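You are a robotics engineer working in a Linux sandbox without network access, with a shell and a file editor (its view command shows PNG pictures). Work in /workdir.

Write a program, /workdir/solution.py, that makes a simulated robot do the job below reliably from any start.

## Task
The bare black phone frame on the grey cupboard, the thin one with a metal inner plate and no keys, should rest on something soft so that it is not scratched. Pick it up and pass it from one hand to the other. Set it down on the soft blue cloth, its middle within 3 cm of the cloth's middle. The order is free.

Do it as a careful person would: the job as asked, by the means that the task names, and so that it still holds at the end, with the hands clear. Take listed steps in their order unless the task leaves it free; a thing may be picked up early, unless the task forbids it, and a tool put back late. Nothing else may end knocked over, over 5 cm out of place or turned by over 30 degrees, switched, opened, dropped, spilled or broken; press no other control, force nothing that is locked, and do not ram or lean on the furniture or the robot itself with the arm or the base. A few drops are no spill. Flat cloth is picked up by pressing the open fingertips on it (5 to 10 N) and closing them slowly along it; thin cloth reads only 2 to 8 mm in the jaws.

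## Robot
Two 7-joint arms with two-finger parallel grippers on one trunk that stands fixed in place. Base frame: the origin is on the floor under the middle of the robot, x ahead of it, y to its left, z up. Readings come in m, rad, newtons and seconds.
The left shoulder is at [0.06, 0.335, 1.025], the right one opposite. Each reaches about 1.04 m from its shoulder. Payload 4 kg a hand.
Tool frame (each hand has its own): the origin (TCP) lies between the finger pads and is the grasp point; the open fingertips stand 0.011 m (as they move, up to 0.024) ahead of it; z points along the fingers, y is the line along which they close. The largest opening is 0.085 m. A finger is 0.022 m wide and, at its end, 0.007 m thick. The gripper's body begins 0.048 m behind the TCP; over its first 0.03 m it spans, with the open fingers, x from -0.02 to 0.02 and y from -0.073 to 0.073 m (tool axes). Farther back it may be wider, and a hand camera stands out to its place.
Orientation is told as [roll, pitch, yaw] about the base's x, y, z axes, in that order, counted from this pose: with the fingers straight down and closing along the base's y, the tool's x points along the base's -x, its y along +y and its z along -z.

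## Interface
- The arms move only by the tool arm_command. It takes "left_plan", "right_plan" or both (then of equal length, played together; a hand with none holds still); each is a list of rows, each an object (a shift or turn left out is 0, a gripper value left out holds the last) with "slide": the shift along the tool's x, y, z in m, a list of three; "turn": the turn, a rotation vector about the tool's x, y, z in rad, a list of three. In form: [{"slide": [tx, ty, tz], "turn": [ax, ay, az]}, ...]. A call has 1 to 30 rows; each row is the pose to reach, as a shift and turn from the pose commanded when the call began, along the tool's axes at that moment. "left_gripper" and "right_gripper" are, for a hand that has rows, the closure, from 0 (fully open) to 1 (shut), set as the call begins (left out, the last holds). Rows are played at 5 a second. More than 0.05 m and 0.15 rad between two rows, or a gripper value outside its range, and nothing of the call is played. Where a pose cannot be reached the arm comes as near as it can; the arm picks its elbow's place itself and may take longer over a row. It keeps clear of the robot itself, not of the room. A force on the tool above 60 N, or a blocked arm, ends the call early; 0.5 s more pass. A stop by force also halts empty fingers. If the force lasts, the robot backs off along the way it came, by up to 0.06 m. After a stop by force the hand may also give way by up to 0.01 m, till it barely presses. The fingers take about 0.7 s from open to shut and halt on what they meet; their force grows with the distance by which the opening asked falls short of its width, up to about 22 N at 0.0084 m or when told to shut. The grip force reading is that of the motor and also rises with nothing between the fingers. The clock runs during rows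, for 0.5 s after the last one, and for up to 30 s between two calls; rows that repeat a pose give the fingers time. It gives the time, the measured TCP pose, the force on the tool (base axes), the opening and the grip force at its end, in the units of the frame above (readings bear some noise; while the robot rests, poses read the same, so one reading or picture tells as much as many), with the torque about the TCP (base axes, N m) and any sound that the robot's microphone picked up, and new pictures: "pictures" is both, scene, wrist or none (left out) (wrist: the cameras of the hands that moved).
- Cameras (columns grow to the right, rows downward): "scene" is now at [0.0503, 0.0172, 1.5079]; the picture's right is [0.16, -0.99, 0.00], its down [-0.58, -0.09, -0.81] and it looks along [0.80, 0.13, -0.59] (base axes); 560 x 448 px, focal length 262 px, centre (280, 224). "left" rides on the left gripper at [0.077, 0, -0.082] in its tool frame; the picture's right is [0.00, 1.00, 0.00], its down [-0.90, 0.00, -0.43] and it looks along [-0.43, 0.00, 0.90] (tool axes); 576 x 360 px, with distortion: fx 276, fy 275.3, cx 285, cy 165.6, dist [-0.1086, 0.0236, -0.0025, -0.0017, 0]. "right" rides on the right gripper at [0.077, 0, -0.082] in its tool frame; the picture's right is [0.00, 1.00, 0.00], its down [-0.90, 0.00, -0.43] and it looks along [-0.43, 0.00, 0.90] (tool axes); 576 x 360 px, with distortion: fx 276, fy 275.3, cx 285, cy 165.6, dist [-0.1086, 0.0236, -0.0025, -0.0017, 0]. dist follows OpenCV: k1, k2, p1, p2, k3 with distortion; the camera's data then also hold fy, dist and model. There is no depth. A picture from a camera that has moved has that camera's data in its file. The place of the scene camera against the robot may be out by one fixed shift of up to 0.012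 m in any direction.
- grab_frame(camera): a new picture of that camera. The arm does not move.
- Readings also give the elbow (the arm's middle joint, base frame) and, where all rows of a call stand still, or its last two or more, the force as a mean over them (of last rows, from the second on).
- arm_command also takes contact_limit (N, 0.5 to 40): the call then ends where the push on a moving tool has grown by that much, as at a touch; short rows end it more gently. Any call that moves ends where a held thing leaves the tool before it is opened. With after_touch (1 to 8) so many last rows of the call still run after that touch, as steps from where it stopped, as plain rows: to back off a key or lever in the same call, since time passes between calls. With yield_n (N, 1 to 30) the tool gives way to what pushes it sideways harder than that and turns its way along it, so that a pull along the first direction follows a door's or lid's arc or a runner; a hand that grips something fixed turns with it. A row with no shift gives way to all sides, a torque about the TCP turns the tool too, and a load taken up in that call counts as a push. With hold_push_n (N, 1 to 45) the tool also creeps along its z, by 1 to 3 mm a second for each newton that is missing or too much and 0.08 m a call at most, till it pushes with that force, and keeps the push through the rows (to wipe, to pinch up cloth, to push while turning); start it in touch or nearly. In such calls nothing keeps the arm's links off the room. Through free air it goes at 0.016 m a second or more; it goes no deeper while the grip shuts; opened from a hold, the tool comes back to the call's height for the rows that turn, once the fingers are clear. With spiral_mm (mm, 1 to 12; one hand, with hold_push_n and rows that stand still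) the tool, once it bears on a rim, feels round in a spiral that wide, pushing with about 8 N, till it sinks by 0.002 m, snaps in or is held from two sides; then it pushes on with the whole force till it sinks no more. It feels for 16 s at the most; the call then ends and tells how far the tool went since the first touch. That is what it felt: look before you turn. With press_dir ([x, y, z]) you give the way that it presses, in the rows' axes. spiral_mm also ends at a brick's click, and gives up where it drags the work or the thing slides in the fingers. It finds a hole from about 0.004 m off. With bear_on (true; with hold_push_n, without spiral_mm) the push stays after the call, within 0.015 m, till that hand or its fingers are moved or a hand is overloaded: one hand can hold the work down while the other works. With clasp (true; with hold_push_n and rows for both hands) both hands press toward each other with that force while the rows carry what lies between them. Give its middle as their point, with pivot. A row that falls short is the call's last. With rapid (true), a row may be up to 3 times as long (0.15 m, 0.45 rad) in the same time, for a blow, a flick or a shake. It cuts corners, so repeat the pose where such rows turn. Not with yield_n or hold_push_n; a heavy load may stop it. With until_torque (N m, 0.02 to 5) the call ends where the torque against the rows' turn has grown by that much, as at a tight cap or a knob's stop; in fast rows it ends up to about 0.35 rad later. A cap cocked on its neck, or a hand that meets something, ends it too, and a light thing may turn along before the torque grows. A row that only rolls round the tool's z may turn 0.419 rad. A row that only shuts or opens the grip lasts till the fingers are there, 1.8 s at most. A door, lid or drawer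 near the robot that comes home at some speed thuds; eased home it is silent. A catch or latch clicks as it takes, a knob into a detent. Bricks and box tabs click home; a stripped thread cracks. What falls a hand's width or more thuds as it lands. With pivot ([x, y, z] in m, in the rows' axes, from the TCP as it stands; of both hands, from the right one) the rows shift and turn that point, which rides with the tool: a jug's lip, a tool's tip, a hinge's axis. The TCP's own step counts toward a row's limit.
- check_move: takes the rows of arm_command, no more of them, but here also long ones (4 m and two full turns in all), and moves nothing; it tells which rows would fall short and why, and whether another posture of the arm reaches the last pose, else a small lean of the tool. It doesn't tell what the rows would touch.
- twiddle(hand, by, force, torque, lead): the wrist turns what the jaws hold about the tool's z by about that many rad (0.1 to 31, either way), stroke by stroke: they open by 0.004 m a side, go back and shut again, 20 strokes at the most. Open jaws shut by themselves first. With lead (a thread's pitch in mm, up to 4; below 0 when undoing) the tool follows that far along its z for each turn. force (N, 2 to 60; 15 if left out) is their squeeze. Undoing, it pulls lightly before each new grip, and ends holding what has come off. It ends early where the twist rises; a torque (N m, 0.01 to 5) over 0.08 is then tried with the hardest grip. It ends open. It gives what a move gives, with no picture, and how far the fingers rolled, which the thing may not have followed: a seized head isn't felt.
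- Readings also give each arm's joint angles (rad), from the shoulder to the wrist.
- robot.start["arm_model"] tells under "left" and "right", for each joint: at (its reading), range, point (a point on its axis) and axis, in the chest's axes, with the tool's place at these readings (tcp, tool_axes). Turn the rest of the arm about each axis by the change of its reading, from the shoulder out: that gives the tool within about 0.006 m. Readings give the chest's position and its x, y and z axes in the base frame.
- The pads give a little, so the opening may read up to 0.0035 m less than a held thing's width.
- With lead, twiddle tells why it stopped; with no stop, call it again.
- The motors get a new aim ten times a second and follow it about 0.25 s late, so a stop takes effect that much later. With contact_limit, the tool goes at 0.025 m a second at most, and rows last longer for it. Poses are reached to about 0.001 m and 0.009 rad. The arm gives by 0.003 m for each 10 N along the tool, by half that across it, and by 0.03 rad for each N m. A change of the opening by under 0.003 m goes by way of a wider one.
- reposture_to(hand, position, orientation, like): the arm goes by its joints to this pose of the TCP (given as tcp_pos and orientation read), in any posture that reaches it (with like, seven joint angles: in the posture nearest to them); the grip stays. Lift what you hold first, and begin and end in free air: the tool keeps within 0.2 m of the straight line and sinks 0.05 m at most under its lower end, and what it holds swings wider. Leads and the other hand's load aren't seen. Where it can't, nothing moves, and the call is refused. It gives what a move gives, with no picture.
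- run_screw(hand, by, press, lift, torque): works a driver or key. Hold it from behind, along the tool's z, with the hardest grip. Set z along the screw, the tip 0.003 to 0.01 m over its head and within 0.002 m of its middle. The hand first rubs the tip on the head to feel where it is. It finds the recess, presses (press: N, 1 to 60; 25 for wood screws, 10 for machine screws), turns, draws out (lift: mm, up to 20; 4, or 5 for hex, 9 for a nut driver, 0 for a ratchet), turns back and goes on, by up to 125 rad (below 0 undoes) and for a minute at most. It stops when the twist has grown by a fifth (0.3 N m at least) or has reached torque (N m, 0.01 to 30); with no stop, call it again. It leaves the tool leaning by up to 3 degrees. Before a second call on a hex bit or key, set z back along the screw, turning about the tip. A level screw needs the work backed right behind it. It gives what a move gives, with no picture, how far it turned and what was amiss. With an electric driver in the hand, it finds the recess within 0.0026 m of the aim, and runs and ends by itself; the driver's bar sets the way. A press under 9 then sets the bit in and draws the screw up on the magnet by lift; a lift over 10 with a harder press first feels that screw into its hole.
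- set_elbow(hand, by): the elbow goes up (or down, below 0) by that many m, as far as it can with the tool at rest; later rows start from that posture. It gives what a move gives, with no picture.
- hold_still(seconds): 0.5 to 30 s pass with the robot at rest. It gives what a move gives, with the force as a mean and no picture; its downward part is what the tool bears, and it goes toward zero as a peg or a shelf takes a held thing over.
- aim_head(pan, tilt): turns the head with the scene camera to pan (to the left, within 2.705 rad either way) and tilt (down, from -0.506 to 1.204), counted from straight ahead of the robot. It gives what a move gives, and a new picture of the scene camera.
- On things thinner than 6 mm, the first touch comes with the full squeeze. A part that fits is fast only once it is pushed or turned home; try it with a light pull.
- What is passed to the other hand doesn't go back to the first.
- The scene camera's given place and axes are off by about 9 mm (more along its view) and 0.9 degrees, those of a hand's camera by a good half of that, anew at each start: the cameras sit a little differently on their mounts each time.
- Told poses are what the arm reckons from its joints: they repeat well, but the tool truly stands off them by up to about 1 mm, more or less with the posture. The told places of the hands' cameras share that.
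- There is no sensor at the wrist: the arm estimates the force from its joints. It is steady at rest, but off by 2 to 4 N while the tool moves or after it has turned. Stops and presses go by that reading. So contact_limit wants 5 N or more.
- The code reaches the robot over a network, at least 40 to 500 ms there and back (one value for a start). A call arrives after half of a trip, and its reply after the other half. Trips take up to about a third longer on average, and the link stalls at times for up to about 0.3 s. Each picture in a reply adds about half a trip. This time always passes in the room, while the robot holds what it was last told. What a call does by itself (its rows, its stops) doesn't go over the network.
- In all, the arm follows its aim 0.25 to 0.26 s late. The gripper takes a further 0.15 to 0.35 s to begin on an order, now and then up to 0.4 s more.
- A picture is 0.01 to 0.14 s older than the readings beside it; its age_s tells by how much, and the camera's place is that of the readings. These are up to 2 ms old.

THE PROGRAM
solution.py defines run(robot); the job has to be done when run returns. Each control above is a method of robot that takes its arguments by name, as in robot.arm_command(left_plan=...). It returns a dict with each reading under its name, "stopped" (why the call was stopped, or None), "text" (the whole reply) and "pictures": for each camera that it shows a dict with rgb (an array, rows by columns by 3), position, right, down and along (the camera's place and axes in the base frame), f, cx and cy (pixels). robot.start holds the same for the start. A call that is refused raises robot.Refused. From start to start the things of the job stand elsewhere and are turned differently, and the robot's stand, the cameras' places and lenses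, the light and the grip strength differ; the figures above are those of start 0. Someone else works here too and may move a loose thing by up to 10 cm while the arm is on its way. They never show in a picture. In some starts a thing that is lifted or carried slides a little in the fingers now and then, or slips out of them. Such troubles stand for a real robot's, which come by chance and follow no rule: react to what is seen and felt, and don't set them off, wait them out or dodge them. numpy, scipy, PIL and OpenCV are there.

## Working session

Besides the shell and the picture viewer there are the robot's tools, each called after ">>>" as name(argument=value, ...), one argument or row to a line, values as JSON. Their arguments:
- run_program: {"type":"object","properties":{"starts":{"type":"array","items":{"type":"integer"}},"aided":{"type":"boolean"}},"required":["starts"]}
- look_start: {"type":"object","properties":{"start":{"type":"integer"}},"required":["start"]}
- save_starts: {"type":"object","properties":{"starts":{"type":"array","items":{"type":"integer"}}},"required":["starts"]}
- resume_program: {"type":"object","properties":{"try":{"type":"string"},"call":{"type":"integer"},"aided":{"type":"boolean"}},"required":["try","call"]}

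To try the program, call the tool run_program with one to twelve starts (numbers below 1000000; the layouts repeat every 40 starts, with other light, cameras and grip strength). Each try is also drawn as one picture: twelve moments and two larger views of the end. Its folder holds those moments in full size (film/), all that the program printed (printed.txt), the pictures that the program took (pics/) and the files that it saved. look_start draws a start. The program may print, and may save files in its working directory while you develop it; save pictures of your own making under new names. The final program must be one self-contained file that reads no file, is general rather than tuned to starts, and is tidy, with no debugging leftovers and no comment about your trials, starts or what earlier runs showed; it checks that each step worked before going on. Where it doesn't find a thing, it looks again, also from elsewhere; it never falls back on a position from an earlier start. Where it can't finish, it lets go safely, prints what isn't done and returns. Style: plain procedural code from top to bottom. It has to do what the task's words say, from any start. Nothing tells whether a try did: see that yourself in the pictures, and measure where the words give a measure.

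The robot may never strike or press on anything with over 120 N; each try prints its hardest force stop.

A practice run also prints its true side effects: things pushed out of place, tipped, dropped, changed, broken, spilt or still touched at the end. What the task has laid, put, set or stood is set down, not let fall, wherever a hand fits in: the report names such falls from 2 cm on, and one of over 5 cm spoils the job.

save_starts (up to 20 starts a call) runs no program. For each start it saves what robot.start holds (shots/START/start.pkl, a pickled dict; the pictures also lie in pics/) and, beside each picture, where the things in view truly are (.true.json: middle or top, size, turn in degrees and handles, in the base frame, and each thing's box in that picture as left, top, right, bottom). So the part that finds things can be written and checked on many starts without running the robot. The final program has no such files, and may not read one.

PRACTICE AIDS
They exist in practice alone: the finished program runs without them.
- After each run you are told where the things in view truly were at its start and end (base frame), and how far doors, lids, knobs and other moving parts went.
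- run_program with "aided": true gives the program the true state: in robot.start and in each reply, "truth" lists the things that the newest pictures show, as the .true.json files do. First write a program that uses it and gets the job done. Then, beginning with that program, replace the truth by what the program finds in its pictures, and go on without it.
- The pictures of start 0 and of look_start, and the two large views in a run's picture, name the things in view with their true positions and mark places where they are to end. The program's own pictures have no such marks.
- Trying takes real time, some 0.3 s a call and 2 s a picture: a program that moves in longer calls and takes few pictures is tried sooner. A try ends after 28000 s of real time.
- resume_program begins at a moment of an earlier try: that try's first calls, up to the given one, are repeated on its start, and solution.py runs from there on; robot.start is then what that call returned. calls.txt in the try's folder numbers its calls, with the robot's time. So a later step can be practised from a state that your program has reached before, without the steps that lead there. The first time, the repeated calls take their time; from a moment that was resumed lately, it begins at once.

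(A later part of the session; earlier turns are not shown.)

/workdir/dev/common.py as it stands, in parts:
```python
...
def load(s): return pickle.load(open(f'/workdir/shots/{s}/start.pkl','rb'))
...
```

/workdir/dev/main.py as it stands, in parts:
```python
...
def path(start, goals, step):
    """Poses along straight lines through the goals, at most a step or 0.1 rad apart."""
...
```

```bash
cd /workdir/runs && cut -c1-220 010_start5/notes.txt
```

```text
1 go_to_posts>move left t 1.4 [0.4196, 0.22, 1.05] w 0.0853 F [-1.2, 0.4, -1.0] el [0.15, 0.36, 1.44] 
2 go_to_posts>move right t 2.5 [0.4198, -0.2204, 1.0494] w 0.0853 F [0.4, 1.4, -0.1] el [0.17, -0.4, 1.42] 
3 go_to_posts>take_posture left t 13.9 [0.5805, 0.1702, 1.0296] w 0.0853 F [0.9, -2.8, 0.3] el [0.12, 0.24, 1.43] 
4 go_to_posts>take_posture>move left t 14.9 [0.5792, 0.1702, 1.0309] w 0.0853 F [0.8, -4.2, 0.9] el [0.12, 0.24, 1.43] 
5 go_to_posts>take_posture right t 27.3 [0.56, -0.2405, 1.0295] w 0.0853 F [0.8, -1.6, -3.1] el [0.14, -0.34, 1.44] 
6 go_to_posts>take_posture>move right t 28.2 [0.5605, -0.2395, 1.0306] w 0.0853 F [1.3, -1.2, -4.4] el [0.14, -0.34, 1.44] 
7 locate_cloth>views_from_posts>look right PIC ([0.792, 0.066, 0.803], -90.0, 0, [0.8, 0.806])
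      -> find_cloth  ([0.718, -0.1725, 0.805], [0.0, 0.0, 0.0])
8 locate_frame>views_from_posts>look left PIC ([0.792, 0.066, 0.803], -90.0, 0, [0.8, 0.806])
      -> find_lying_frame  ([0.7926, 0.0674, 0.8023], [-0.5, 0.6, -0.1])
9 take_posture>move left t 30.9 [0.5806, 0.1699, 1.0298] w 0.0853 F [-0.4, -4.1, 1.3] el [0.12, 0.24, 1.43] 
10 pick_up>line_up>move left t 33.1 [0.7392, 0.0692, 0.9187] w 0.0853 F [-0.7, -5.4, 0.9] el [0.27, 0.13, 1.32] 
11 pick_up>line_up>look left PIC ([0.792, 0.066, 0.803], -90.0, 0, [0.8, 0.806])
      -> find_lying_frame  ([0.7921, 0.0668, 0.8033], [0.1, 0.0, 0.2])
12 pick_up>line_up>move left t 37.3 [0.738, 0.0661, 0.8455] w 0.0753 F [0.5, 2.0, 2.0] el [0.29, 0.08, 1.28] 
13 pick_up>line_up>look left PIC ([0.792, 0.066, 0.803], -90.0, 0, [0.8, 0.806])
      -> find_lying_frame  ([0.792, 0.0664, 0.8031], [0.8, -0.1, 0.0])
14 pick_up>line_up>move left t 39.3 [0.7369, 0.0666, 0.8284] w 0.0753 F [-0.4, -0.6, 1.7] el [0.3, 0.08, 1.27] 
15 pick_up>line_up>look left PIC ([0.792, 0.066, 0.803], -90.0, 0, [0.8, 0.806])
      -> find_lying_frame  ([0.792, 0.0661, 0.8034], [-0.5, -0.1, 0.1])
16 pick_up>touch_down left t 43.5 [0.737, 0.0662, 0.8182] w 0.0753 F [-0.5, -1.2, 0.0] el [0.3, 0.08, 1.26] stopped in row 16 (left hand): the force on the tool changed by as much as was asked; the commanded pose now lie
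17 pick_up>look left PIC ([0.792, 0.066, 0.803], -90.0, 0, [0.8, 0.806])
      -> find_lying_frame  ([0.7918, 0.0663, 0.8035], [-0.0, -0.2, 0.1])
18 pick_up>move left t 44.9 [0.7371, 0.0664, 0.819] w 0.0753 F [-0.1, -1.1, -1.4] el [0.3, 0.08, 1.26] 
19 pick_up>set_fingers left t 47.1 [0.7377, 0.0657, 0.82] w 0.068 F [0.7, -0.5, 0.9] el [0.3, 0.08, 1.26] 
20 pick_up>see_held_frame>look left PIC ([0.793, 0.066, 0.803], -90.0, 0, [0.8, 0.806])
      -> see_held_frame  ([0.7925, 0.0662, 0.8034], [0.1, -0.4, -0.2])
21 pick_up>move left t 50.3 [0.7118, 0.0661, 0.8593] w 0.068 F [-1.9, -2.5, -3.5] el [0.27, 0.09, 1.3] 
22 pick_up>see_held_frame>look left PIC ([0.767, 0.067, 0.843], -90.0, 0, [0.839, 0.846])
      -> see_held_frame  ([0.7671, 0.0669, 0.843], [-0.0, -0.4, -0.1])
23 locate_cloth>views_from_posts>look right PIC ([0.767, 0.067, 0.842], -90.0, 0, [0.839, 0.846])
      -> find_cloth  ([0.718, -0.1725, 0.8049], [0.0, 0.0, 0.0])
24 carry>move left t 52.2 [0.663, 0.0663, 0.8611] w 0.0659 F [1.1, -0.7, -1.2] el [0.23, 0.07, 1.31] 
25 carry>see_held_frame>look left PIC ([0.713, 0.067, 0.803], -90.0, 0, [0.8, 0.806])
      -> see_held_frame  ([0.713, 0.0672, 0.8034], [0.6, 0.1, -0.0])
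26 carry>move left t 53.5 [0.6634, 0.0663, 0.8612] w 0.0 F [-0.1, -1.1, -1.9] el [0.23, 0.07, 1.31] stopped in row 1 (left hand): the held thing left the tool; the commanded pose is now the measured one
27 let_go_safely>withdraw>set_fingers left t 55.5 [0.6634, 0.0661, 0.8613] w 0.0772 F [0.0, -0.9, -1.8] el [0.23, 0.07, 1.31] 
28 let_go_safely>withdraw>move left t 57.0 [0.6631, 0.0659, 0.9254] w 0.0772 F [-0.9, -1.6, -2.7] el [0.21, 0.11, 1.35] 
29 let_go_safely>withdraw>set_fingers left t 58.7 [0.6632, 0.0654, 0.9245] w 0.0853 F [-1.6, -1.6, -2.1] el [0.21, 0.11, 1.35] 
30 let_go_safely>withdraw>move left t 60.6 [0.5805, 0.1713, 1.0302] w 0.0853 F [0.6, -2.1, -3.2] el [0.11, 0.24, 1.43] 
31 locate_cloth>views_from_posts>look right PIC ([0.713, 0.067, 0.803], -90.0, 0, [0.8, 0.806])
      -> find_cloth  ([0.718, -0.1725, 0.8049], [0.0, 0.0, 0.0])
32 locate_frame>views_from_posts>look left PIC ([0.713, 0.067, 0.803], -90.0, 0, [0.8, 0.806])
      -> find_lying_frame  ([0.7135, 0.0689, 0.8038], [1.0, 0.3, -0.3])
33 take_posture left t 63.6 [0.58, 0.1699, 1.03] w 0.0853 F [0.0, -2.0, -3.3] el [0.12, 0.24, 1.43] 
34 take_posture>move left t 64.5 [0.5799, 0.1699, 1.0301] w 0.0853 F [0.1, -1.8, -3.5] el [0.12, 0.24, 1.43] 
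35 pick_up>line_up>move left t 66.5 [0.6595, 0.0693, 0.9208] w 0.0853 F [-0.8, 0.4, -1.1] el [0.21, 0.11, 1.35] 
36 pick_up>line_up>look left PIC ([0.713, 0.067, 0.803], -90.0, 0, [0.8, 0.806])
      -> find_lying_frame  ([0.7131, 0.0679, 0.8029], [-0.6, 0.9, -0.2])
37 pick_up>line_up>move left t 70.9 [0.6589, 0.0674, 0.8449] w 0.0753 F [0.5, 0.4, 1.0] el [0.23, 0.06, 1.3] 
38 pick_up>line_up>look left PIC ([0.713, 0.067, 0.803], -90.0, 0, [0.8, 0.806])
      -> find_lying_frame  ([0.7129, 0.067, 0.8035], [-0.1, -0.3, -0.1])
39 pick_up>line_up>move left t 72.8 [0.6583, 0.0675, 0.8282] w 0.0753 F [-0.2, -1.3, 1.2] el [0.23, 0.05, 1.28] 
40 pick_up>line_up>look left PIC ([0.713, 0.067, 0.803], -90.0, 0, [0.8, 0.806])
      -> find_lying_frame  ([0.713, 0.0671, 0.8031], [0.3, -0.3, -0.2])
41 pick_up>touch_down left t 77.0 [0.6584, 0.0669, 0.8183] w 0.0753 F [-1.8, 0.4, 0.2] el [0.24, 0.04, 1.27] stopped in row 15 (left hand): the force on the tool changed by as much as was asked; the commanded pose now li
42 pick_up>look left PIC ([0.713, 0.067, 0.803], -90.0, 0, [0.8, 0.806])
      -> find_lying_frame  ([0.7129, 0.0669, 0.8032], [0.3, -0.1, -0.2])
43 pick_up>move left t 78.4 [0.6574, 0.0674, 0.8193] w 0.0753 F [-0.2, 0.4, -1.5] el [0.23, 0.04, 1.28] 
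44 pick_up>set_fingers left t 80.2 [0.658, 0.0671, 0.8201] w 0.068 F [-0.3, 1.2, 0.7] el [0.23, 0.04, 1.28] 
45 pick_up>see_held_frame>look left PIC ([0.715, 0.067, 0.803], -91.0, 0, [0.8, 0.806])
      -> see_held_frame  ([0.7147, 0.0669, 0.8032], [0.1, -0.0, -1.0])
46 pick_up>move left t 83.4 [0.6326, 0.0677, 0.8591] w 0.068 F [-1.8, 0.1, -5.9] el [0.2, 0.06, 1.31] 
47 pick_up>see_held_frame>look left PIC ([0.69, 0.067, 0.843], -91.0, 0, [0.839, 0.846])
      -> see_held_frame  ([0.6895, 0.067, 0.8428], [0.2, -0.5, -1.1])
48 locate_cloth>views_from_posts>look right PIC ([0.69, 0.067, 0.842], -91.0, 0, [0.839, 0.846])
      -> find_cloth  ([0.718, -0.1725, 0.805], [0.0, 0.0, 0.0])
49 carry>move left t 85.5 [0.6613, 0.0679, 0.8617] w 0.068 F [0.0, 1.3, -5.1] el [0.23, 0.07, 1.31] 
50 carry>see_held_frame>look left PIC ([0.718, 0.067, 0.845], -91.0, 0, [0.842, 0.848])
      -> see_held_frame  ([0.7182, 0.0675, 0.8449], [0.2, 0.1, -1.0])
51 carry>move left t 88.5 [0.6773, -0.0213, 0.8579] w 0.068 F [0.5, 1.5, -3.6] el [0.3, 0.12, 1.3] 
52 carry>see_held_frame>look left PIC ([0.718, -0.062, 0.841], -138.0, 10, [0.832, 0.85])
      -> see_held_frame  ([0.7177, -0.0621, 0.8414], [9.9, -0.2, -48.3])
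53 carry>move left t 91.9 [0.7119, -0.1161, 0.8602] w 0.068 F [0.3, 2.6, -6.0] el [0.38, 0.14, 1.22] 
54 carry>see_held_frame>look left PIC ([0.717, -0.173, 0.844], 180.0, 17, [0.83, 0.857])
      -> see_held_frame  ([0.7167, -0.1737, 0.8444], [17.7, 0.1, -90.1])
55 pass_over>take_posture>move right t 93.3 [0.5604, -0.2392, 1.0295] w 0.0853 F [1.4, -2.4, -4.3] el [0.14, -0.34, 1.44] 
56 pass_over>carry>move left t 95.0 [0.7136, -0.1135, 0.8608] w 0.068 F [0.4, 1.7, -6.4] el [0.38, 0.14, 1.22] 
57 pass_over>carry>see_held_frame>look left PIC ([0.719, -0.171, 0.844], 180.0, 17, [0.831, 0.858])
      -> see_held_frame  ([0.7183, -0.1714, 0.8452], [17.9, 0.0, -90.0])
58 pass_over>take_hold>move right t 98.2 [0.6955, -0.2259, 0.9149] w 0.0853 F [1.4, -0.3, -3.1] el [0.37, -0.4, 1.3] 
59 pass_over>take_hold>see_held_frame>look right PIC ([0.719, -0.171, 0.844], 180.0, 17, [0.831, 0.858])
      -> see_held_frame  ([0.7178, -0.1711, 0.8432], [15.5, -0.0, -89.9])
60 pass_over>take_hold>move right t 101.0 [0.7074, -0.2259, 0.8792] w 0.0853 F [-0.3, -1.2, -0.5] el [0.4, -0.4, 1.27] 
61 pass_over>take_hold>see_held_frame>look right PIC ([0.719, -0.171, 0.844], 180.0, 17, [0.831, 0.858])
      -> see_held_frame  ([0.7181, -0.1714, 0.8431], [15.3, 0.5, -89.7])
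62 pass_over>take_hold>move right t 103.4 [0.7149, -0.226, 0.8549] w 0.0853 F [-0.9, -0.2, 0.8] el [0.41, -0.4, 1.25] 
63 pass_over>take_hold>see_held_frame>look right PIC ([0.719, -0.171, 0.844], 180.0, 17, [0.831, 0.858])
      -> see_held_frame  ([0.7181, -0.1715, 0.8436], [16.7, 0.0, -89.9])
64 pass_over>take_hold>set_fingers right t 105.9 [0.7149, -0.2266, 0.8556] w 0.068 F [-0.8, -0.1, 0.0] el [0.41, -0.4, 1.25] 
65 pass_over>set_fingers left t 107.2 [0.7134, -0.1138, 0.8609] w 0.0853 F [0.9, 1.9, -5.0] el [0.38, 0.14, 1.22] 
66 pass_over>withdraw>move left t 108.8 [0.7127, -0.1142, 0.9256] w 0.0853 F [-0.8, 1.9, -4.3] el [0.37, 0.15, 1.25] 
67 pass_over>withdraw>set_fingers left t 109.7 [0.7127, -0.114, 0.9251] w 0.0853 F [-0.6, 1.4, -3.7] el [0.36, 0.15, 1.25] 
68 pass_over>withdraw>move left t 114.0 [0.5803, 0.1709, 1.029] w 0.0853 F [1.0, 0.3, -3.6] el [0.14, 0.29, 1.44] 
69 pass_over>see_held_frame>look right PIC ([0.718, -0.171, 0.844], 180.0, 17, [0.83, 0.857])
      -> see_held_frame  ([0.718, -0.1714, 0.843], [16.3, -0.1, -89.9])
70 lay_down>carry>move right t 118.3 [0.6633, -0.1721, 0.8615] w 0.068 F [-0.7, -0.4, -2.2] el [0.28, -0.16, 1.34] 
71 lay_down>carry>see_held_frame>look right PIC ([0.719, -0.172, 0.849], 90.0, 1, [0.845, 0.852])
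      -> see_held_frame  ([0.7182, -0.1715, 0.8482], [-0.3, -0.2, 180.0])
72 lay_down>look right PIC ([0.719, -0.172, 0.848], 90.0, 1, [0.845, 0.852])
      -> find_cloth  ([0.721, -0.171, 0.805], [0.0, 0.0, 0.0])
73 lay_down>carry>move right t 120.0 [0.6659, -0.1721, 0.8456] w 0.068 F [0.2, 0.9, -1.1] el [0.29, -0.15, 1.33] 
74 lay_down>carry>see_held_frame>look right PIC ([0.721, -0.172, 0.834], 90.0, 1, [0.829, 0.838])
      -> see_held_frame  ([0.7206, -0.1714, 0.8334], [0.4, 0.1, -180.0])
75 lay_down>carry>move right t 121.4 [0.6671, -0.1715, 0.8335] w 0.068 F [0.1, -0.5, -1.2] el [0.3, -0.16, 1.33] 
76 lay_down>carry>see_held_frame>look right PIC ([0.722, -0.172, 0.82], 90.0, 1, [0.816, 0.824])
      -> see_held_frame  ([0.7213, -0.1708, 0.8196], [-0.2, -1.0, 179.9])
77 lay_down>touch_down right t 125.7 [0.6672, -0.171, 0.8229] w 0.068 F [-0.8, -1.1, 1.4] el [0.3, -0.15, 1.32] stopped in row 16 (right hand): the force on the tool changed by as much as was asked; the commanded pose no
78 lay_down>see_held_frame>look right PIC ([0.723, -0.171, 0.81], 90.0, 1, [0.806, 0.814])
      -> see_held_frame  ([0.7218, -0.1704, 0.8094], [-0.2, -1.0, 180.0])
79 lay_down>withdraw>set_fingers right t 127.5 [0.6669, -0.1711, 0.8225] w 0.0767 F [-1.3, -0.9, 0.5] el [0.3, -0.15, 1.32] 
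80 lay_down>withdraw>move right t 129.4 [0.6675, -0.1718, 0.9247] w 0.0767 F [-0.7, 0.5, -0.5] el [0.24, -0.18, 1.38] 
81 lay_down>withdraw>set_fingers right t 130.7 [0.6672, -0.1718, 0.9248] w 0.0848 F [-0.6, -0.6, -0.2] el [0.24, -0.18, 1.38] 
82 lay_down>withdraw>take_posture right t 137.8 [0.5599, -0.2405, 1.0301] w 0.0848 F [0.8, -0.2, -0.2] el [0.14, -0.34, 1.44] 
83 lay_down>withdraw>take_posture>move right t 138.7 [0.56, -0.2397, 1.0296] w 0.0848 F [0.3, -0.8, 0.6] el [0.15, -0.34, 1.44] 
84 locate_cloth>views_from_posts>look right PIC ([0.721, -0.173, 0.808], 91.0, 0, [0.805, 0.811])
      -> find_cloth  ([0.7154, -0.174, 0.805], [0.0, 0.0, 4.6])
85 locate_frame>views_from_posts>look left PIC ([0.721, -0.173, 0.808], 91.0, 0, [0.805, 0.811])
      -> find_lying_frame  ([0.7217, -0.172, 0.8062], [-0.1, -0.3, -179.0])
```

View /workdir/runs/010_start5/film.png

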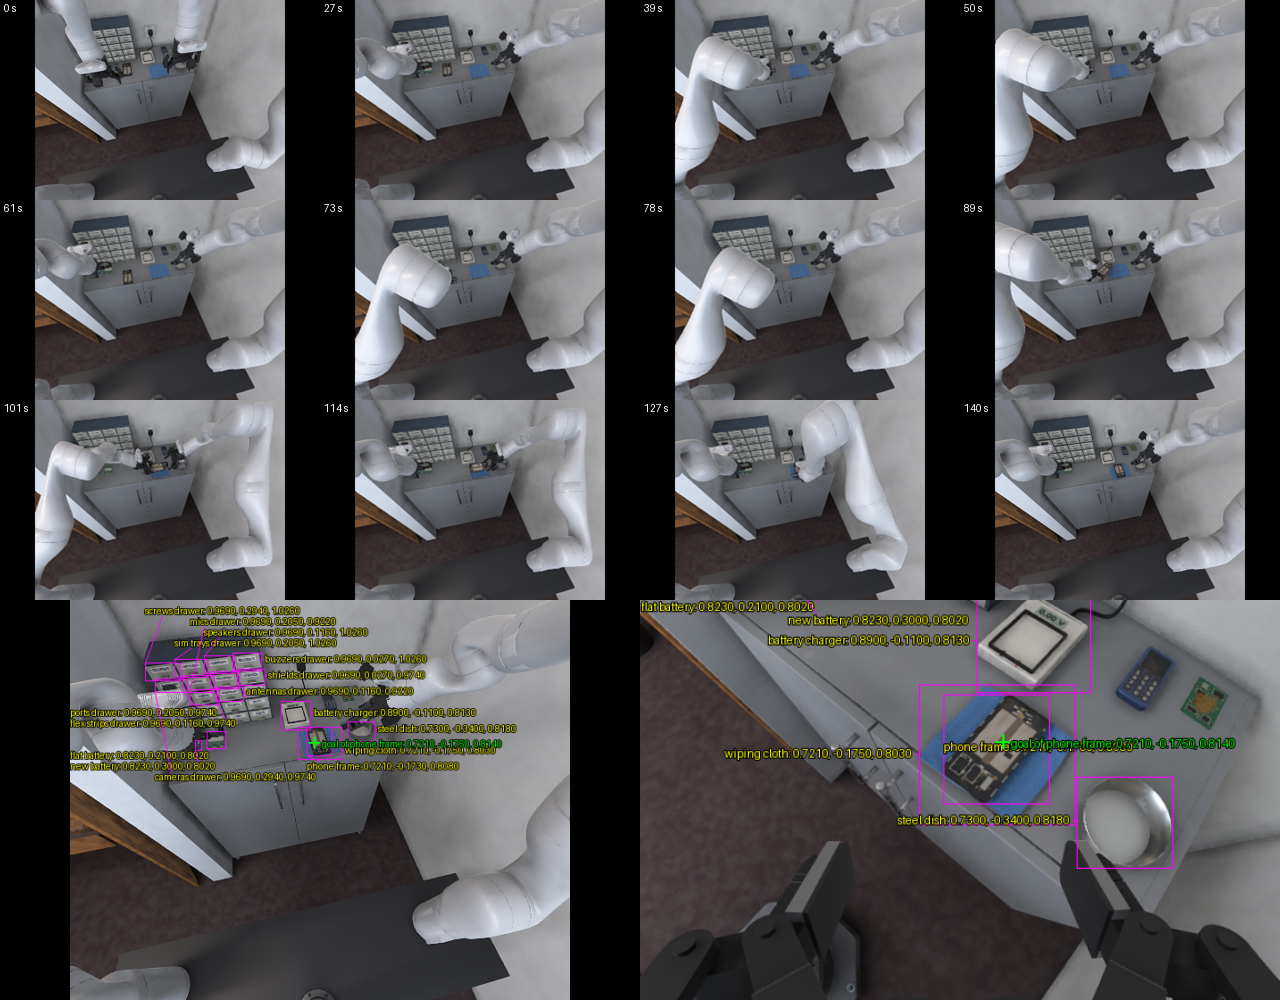

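```bash
cd /workdir/dev && cat > summ.py <<'EOF'
import sys, glob, pickle, numpy as np, os, re
for d in sorted(sum((glob.glob('/workdir/runs/'+a+'*') for a in sys.argv[1:]), [])):
    if not os.path.exists(d+'/log.pkl'): print(d,'no log'); continue
    log = pickle.load(open(d+'/log.pkl','rb'))
    rs = [r for t,n,r in log if 'left_elbow' in r]
    le = np.array([r['left_elbow'] for r in rs]); re_ = np.array([r['right_elbow'] for r in rs])
    F = max(np.linalg.norm(r[h+'_force']) for r in rs for h in ('left','right'))
    n_line = sum(1 for t,n,r in log if t.endswith('line_up>look'))
    n_take = sum(1 for t,n,r in log if t.endswith('take_hold>move'))
    odd = [(i+1,t,r['stopped'][:70]) for i,(t,n,r) in enumerate(log) if r.get('stopped') and 'touch_down' not in t]
    notouch = [(i+1,t) for i,(t,n,r) in enumerate(log) if 'touch_down' in t and not r.get('stopped')]
    print(os.path.basename(d), len(log), 'calls; elbowL y %.2f..%.2f z>%.2f, R y %.2f..%.2f z>%.2f; F %.1f; lineup %d take %d'%(le[:,1].min(),le[:,1].max(),le[:,2].min(),re_[:,1].min(),re_[:,1].max(),re_[:,2].min(),F,n_line,n_take), odd or '', notouch or '')
EOF
python3 summ.py 010; python3 -c "
import pickle
log=pickle.load(open('/workdir/runs/010_start5/log.pkl','rb'))
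t,n,r=log[24]; print(n,{k:v for k,v in r.items() if k not in('pictures','truth')})"; cut -c1-170 ../runs/010_start7/notes.txt | sed -n 10,40p
```

```text
010_start0 61 calls; elbowL y 0.09..0.35 z>1.25, R y -0.43..-0.11 z>1.26; F 10.0; lineup 3 take 3  
010_start1 61 calls; elbowL y 0.16..0.36 z>1.21, R y -0.36..-0.11 z>1.22; F 6.4; lineup 3 take 3  
010_start5 85 calls; elbowL y 0.04..0.36 z>1.22, R y -0.40..-0.15 z>1.25; F 6.7; lineup 6 take 3 [(26, 'carry>move', 'stopped in row 1 (left hand): the held thing left the tool; the comman')] 
010_start7 65 calls; elbowL y 0.04..0.24 z>1.24, R y -0.34..-0.07 z>1.26; F 6.6; lineup 5 take 3  
grab_frame {'stopped': None, 'text': 'taken', 'taken': ''}
      -> find_lying_frame  ([0.7279, 0.2455, 0.7996], [0.5, 0.1, -0.1])
9 take_posture>move left t 31.8 [0.5796, 0.1694, 1.0303] w 0.0851 F [5.4, -2.9, 0.9] el [0.12, 0.24, 1.43] 
10 pick_up>line_up>move left t 33.6 [0.6731, 0.2461, 0.9153] w 0.0851 F [4.1, -0.9, 0.2] el [0.26, 0.22, 1.38] 
11 pick_up>line_up>look left PIC ([0.727, 0.244, 0.803], -90.0, 0, [0.8, 0.806])
      -> find_lying_frame  ([0.7258, 0.2435, 0.8016], [0.4, -0.7, -0.2])
12 pick_up>line_up>move left t 37.5 [0.6721, 0.2434, 0.8438] w 0.0752 F [1.6, -1.0, 2.7] el [0.3, 0.17, 1.33] 
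13 pick_up>line_up>look left PIC ([0.774, 0.21, 0.803], -89.0, 0, [0.8, 0.806])
      -> find_lying_frame  ([0.7729, 0.2092, 0.8015], [-0.8, -0.2, 0.5])
14 pick_up>line_up>move left t 40.1 [0.7181, 0.2096, 0.9188] w 0.0752 F [0.2, -0.6, 0.2] el [0.28, 0.21, 1.36] 
15 pick_up>line_up>look left PIC ([0.774, 0.21, 0.803], -89.0, 0, [0.8, 0.806])
      -> find_lying_frame  ([0.7727, 0.2097, 0.8012], [-0.1, 0.5, 0.6])
16 pick_up>line_up>move left t 44.2 [0.7187, 0.2082, 0.8427] w 0.0752 F [0.1, -1.1, 2.6] el [0.32, 0.15, 1.31] 
17 pick_up>line_up>look left PIC ([0.774, 0.21, 0.803], -89.0, 0, [0.8, 0.806])
      -> find_lying_frame  ([0.7727, 0.21, 0.802], [-0.3, -0.3, 0.5])
18 pick_up>line_up>move left t 45.9 [0.7183, 0.2104, 0.8273] w 0.0752 F [-0.5, -0.3, -0.2] el [0.32, 0.14, 1.3] 
19 pick_up>line_up>look left PIC ([0.774, 0.21, 0.803], -89.0, 0, [0.8, 0.806])
      -> find_lying_frame  ([0.7727, 0.2099, 0.8018], [-0.0, 0.1, 0.6])
20 pick_up>touch_down left t 49.9 [0.7185, 0.21, 0.8171] w 0.0752 F [1.2, -3.4, 1.0] el [0.33, 0.14, 1.29] stopped in row 15 (left hand): the force on the tool changed by
21 pick_up>look left PIC ([0.774, 0.21, 0.803], -89.0, 0, [0.8, 0.806])
      -> find_lying_frame  ([0.7727, 0.2097, 0.802], [-0.2, -0.1, 0.5])
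22 pick_up>move left t 51.0 [0.7186, 0.2101, 0.8181] w 0.0752 F [1.2, -3.2, 0.1] el [0.33, 0.14, 1.29] 
23 pick_up>set_fingers left t 52.7 [0.7186, 0.2098, 0.819] w 0.068 F [2.1, -2.1, 2.2] el [0.33, 0.14, 1.29] 
24 pick_up>see_held_frame>look left PIC ([0.775, 0.21, 0.803], -89.0, 0, [0.8, 0.806])
      -> see_held_frame  ([0.7732, 0.2096, 0.8021], [0.2, 0.1, 0.8])
25 pick_up>move left t 55.5 [0.6937, 0.2093, 0.8578] w 0.068 F [0.6, 0.7, -1.9] el [0.29, 0.15, 1.33] 
26 pick_up>see_held_frame>look left PIC ([0.749, 0.21, 0.842], -89.0, 0, [0.839, 0.845])
      -> see_held_frame  ([0.748, 0.209, 0.8403], [0.1, 0.2, 0.8])
27 locate_cloth>views_from_posts>look right PIC ([0.75, 0.21, 0.842], -89.0, 0, [0.839, 0.845])
      -> find_cloth  ([0.721, -0.072, 0.8038], [0.0, 0.0, 0.0])
28 carry>move left t 57.1 [0.6662, 0.2097, 0.8615] w 0.068 F [1.9, 0.1, -1.1] el [0.28, 0.15, 1.34] 
29 carry>see_held_frame>look left PIC ([0.722, 0.21, 0.845], -89.0, 0, [0.842, 0.848])
```

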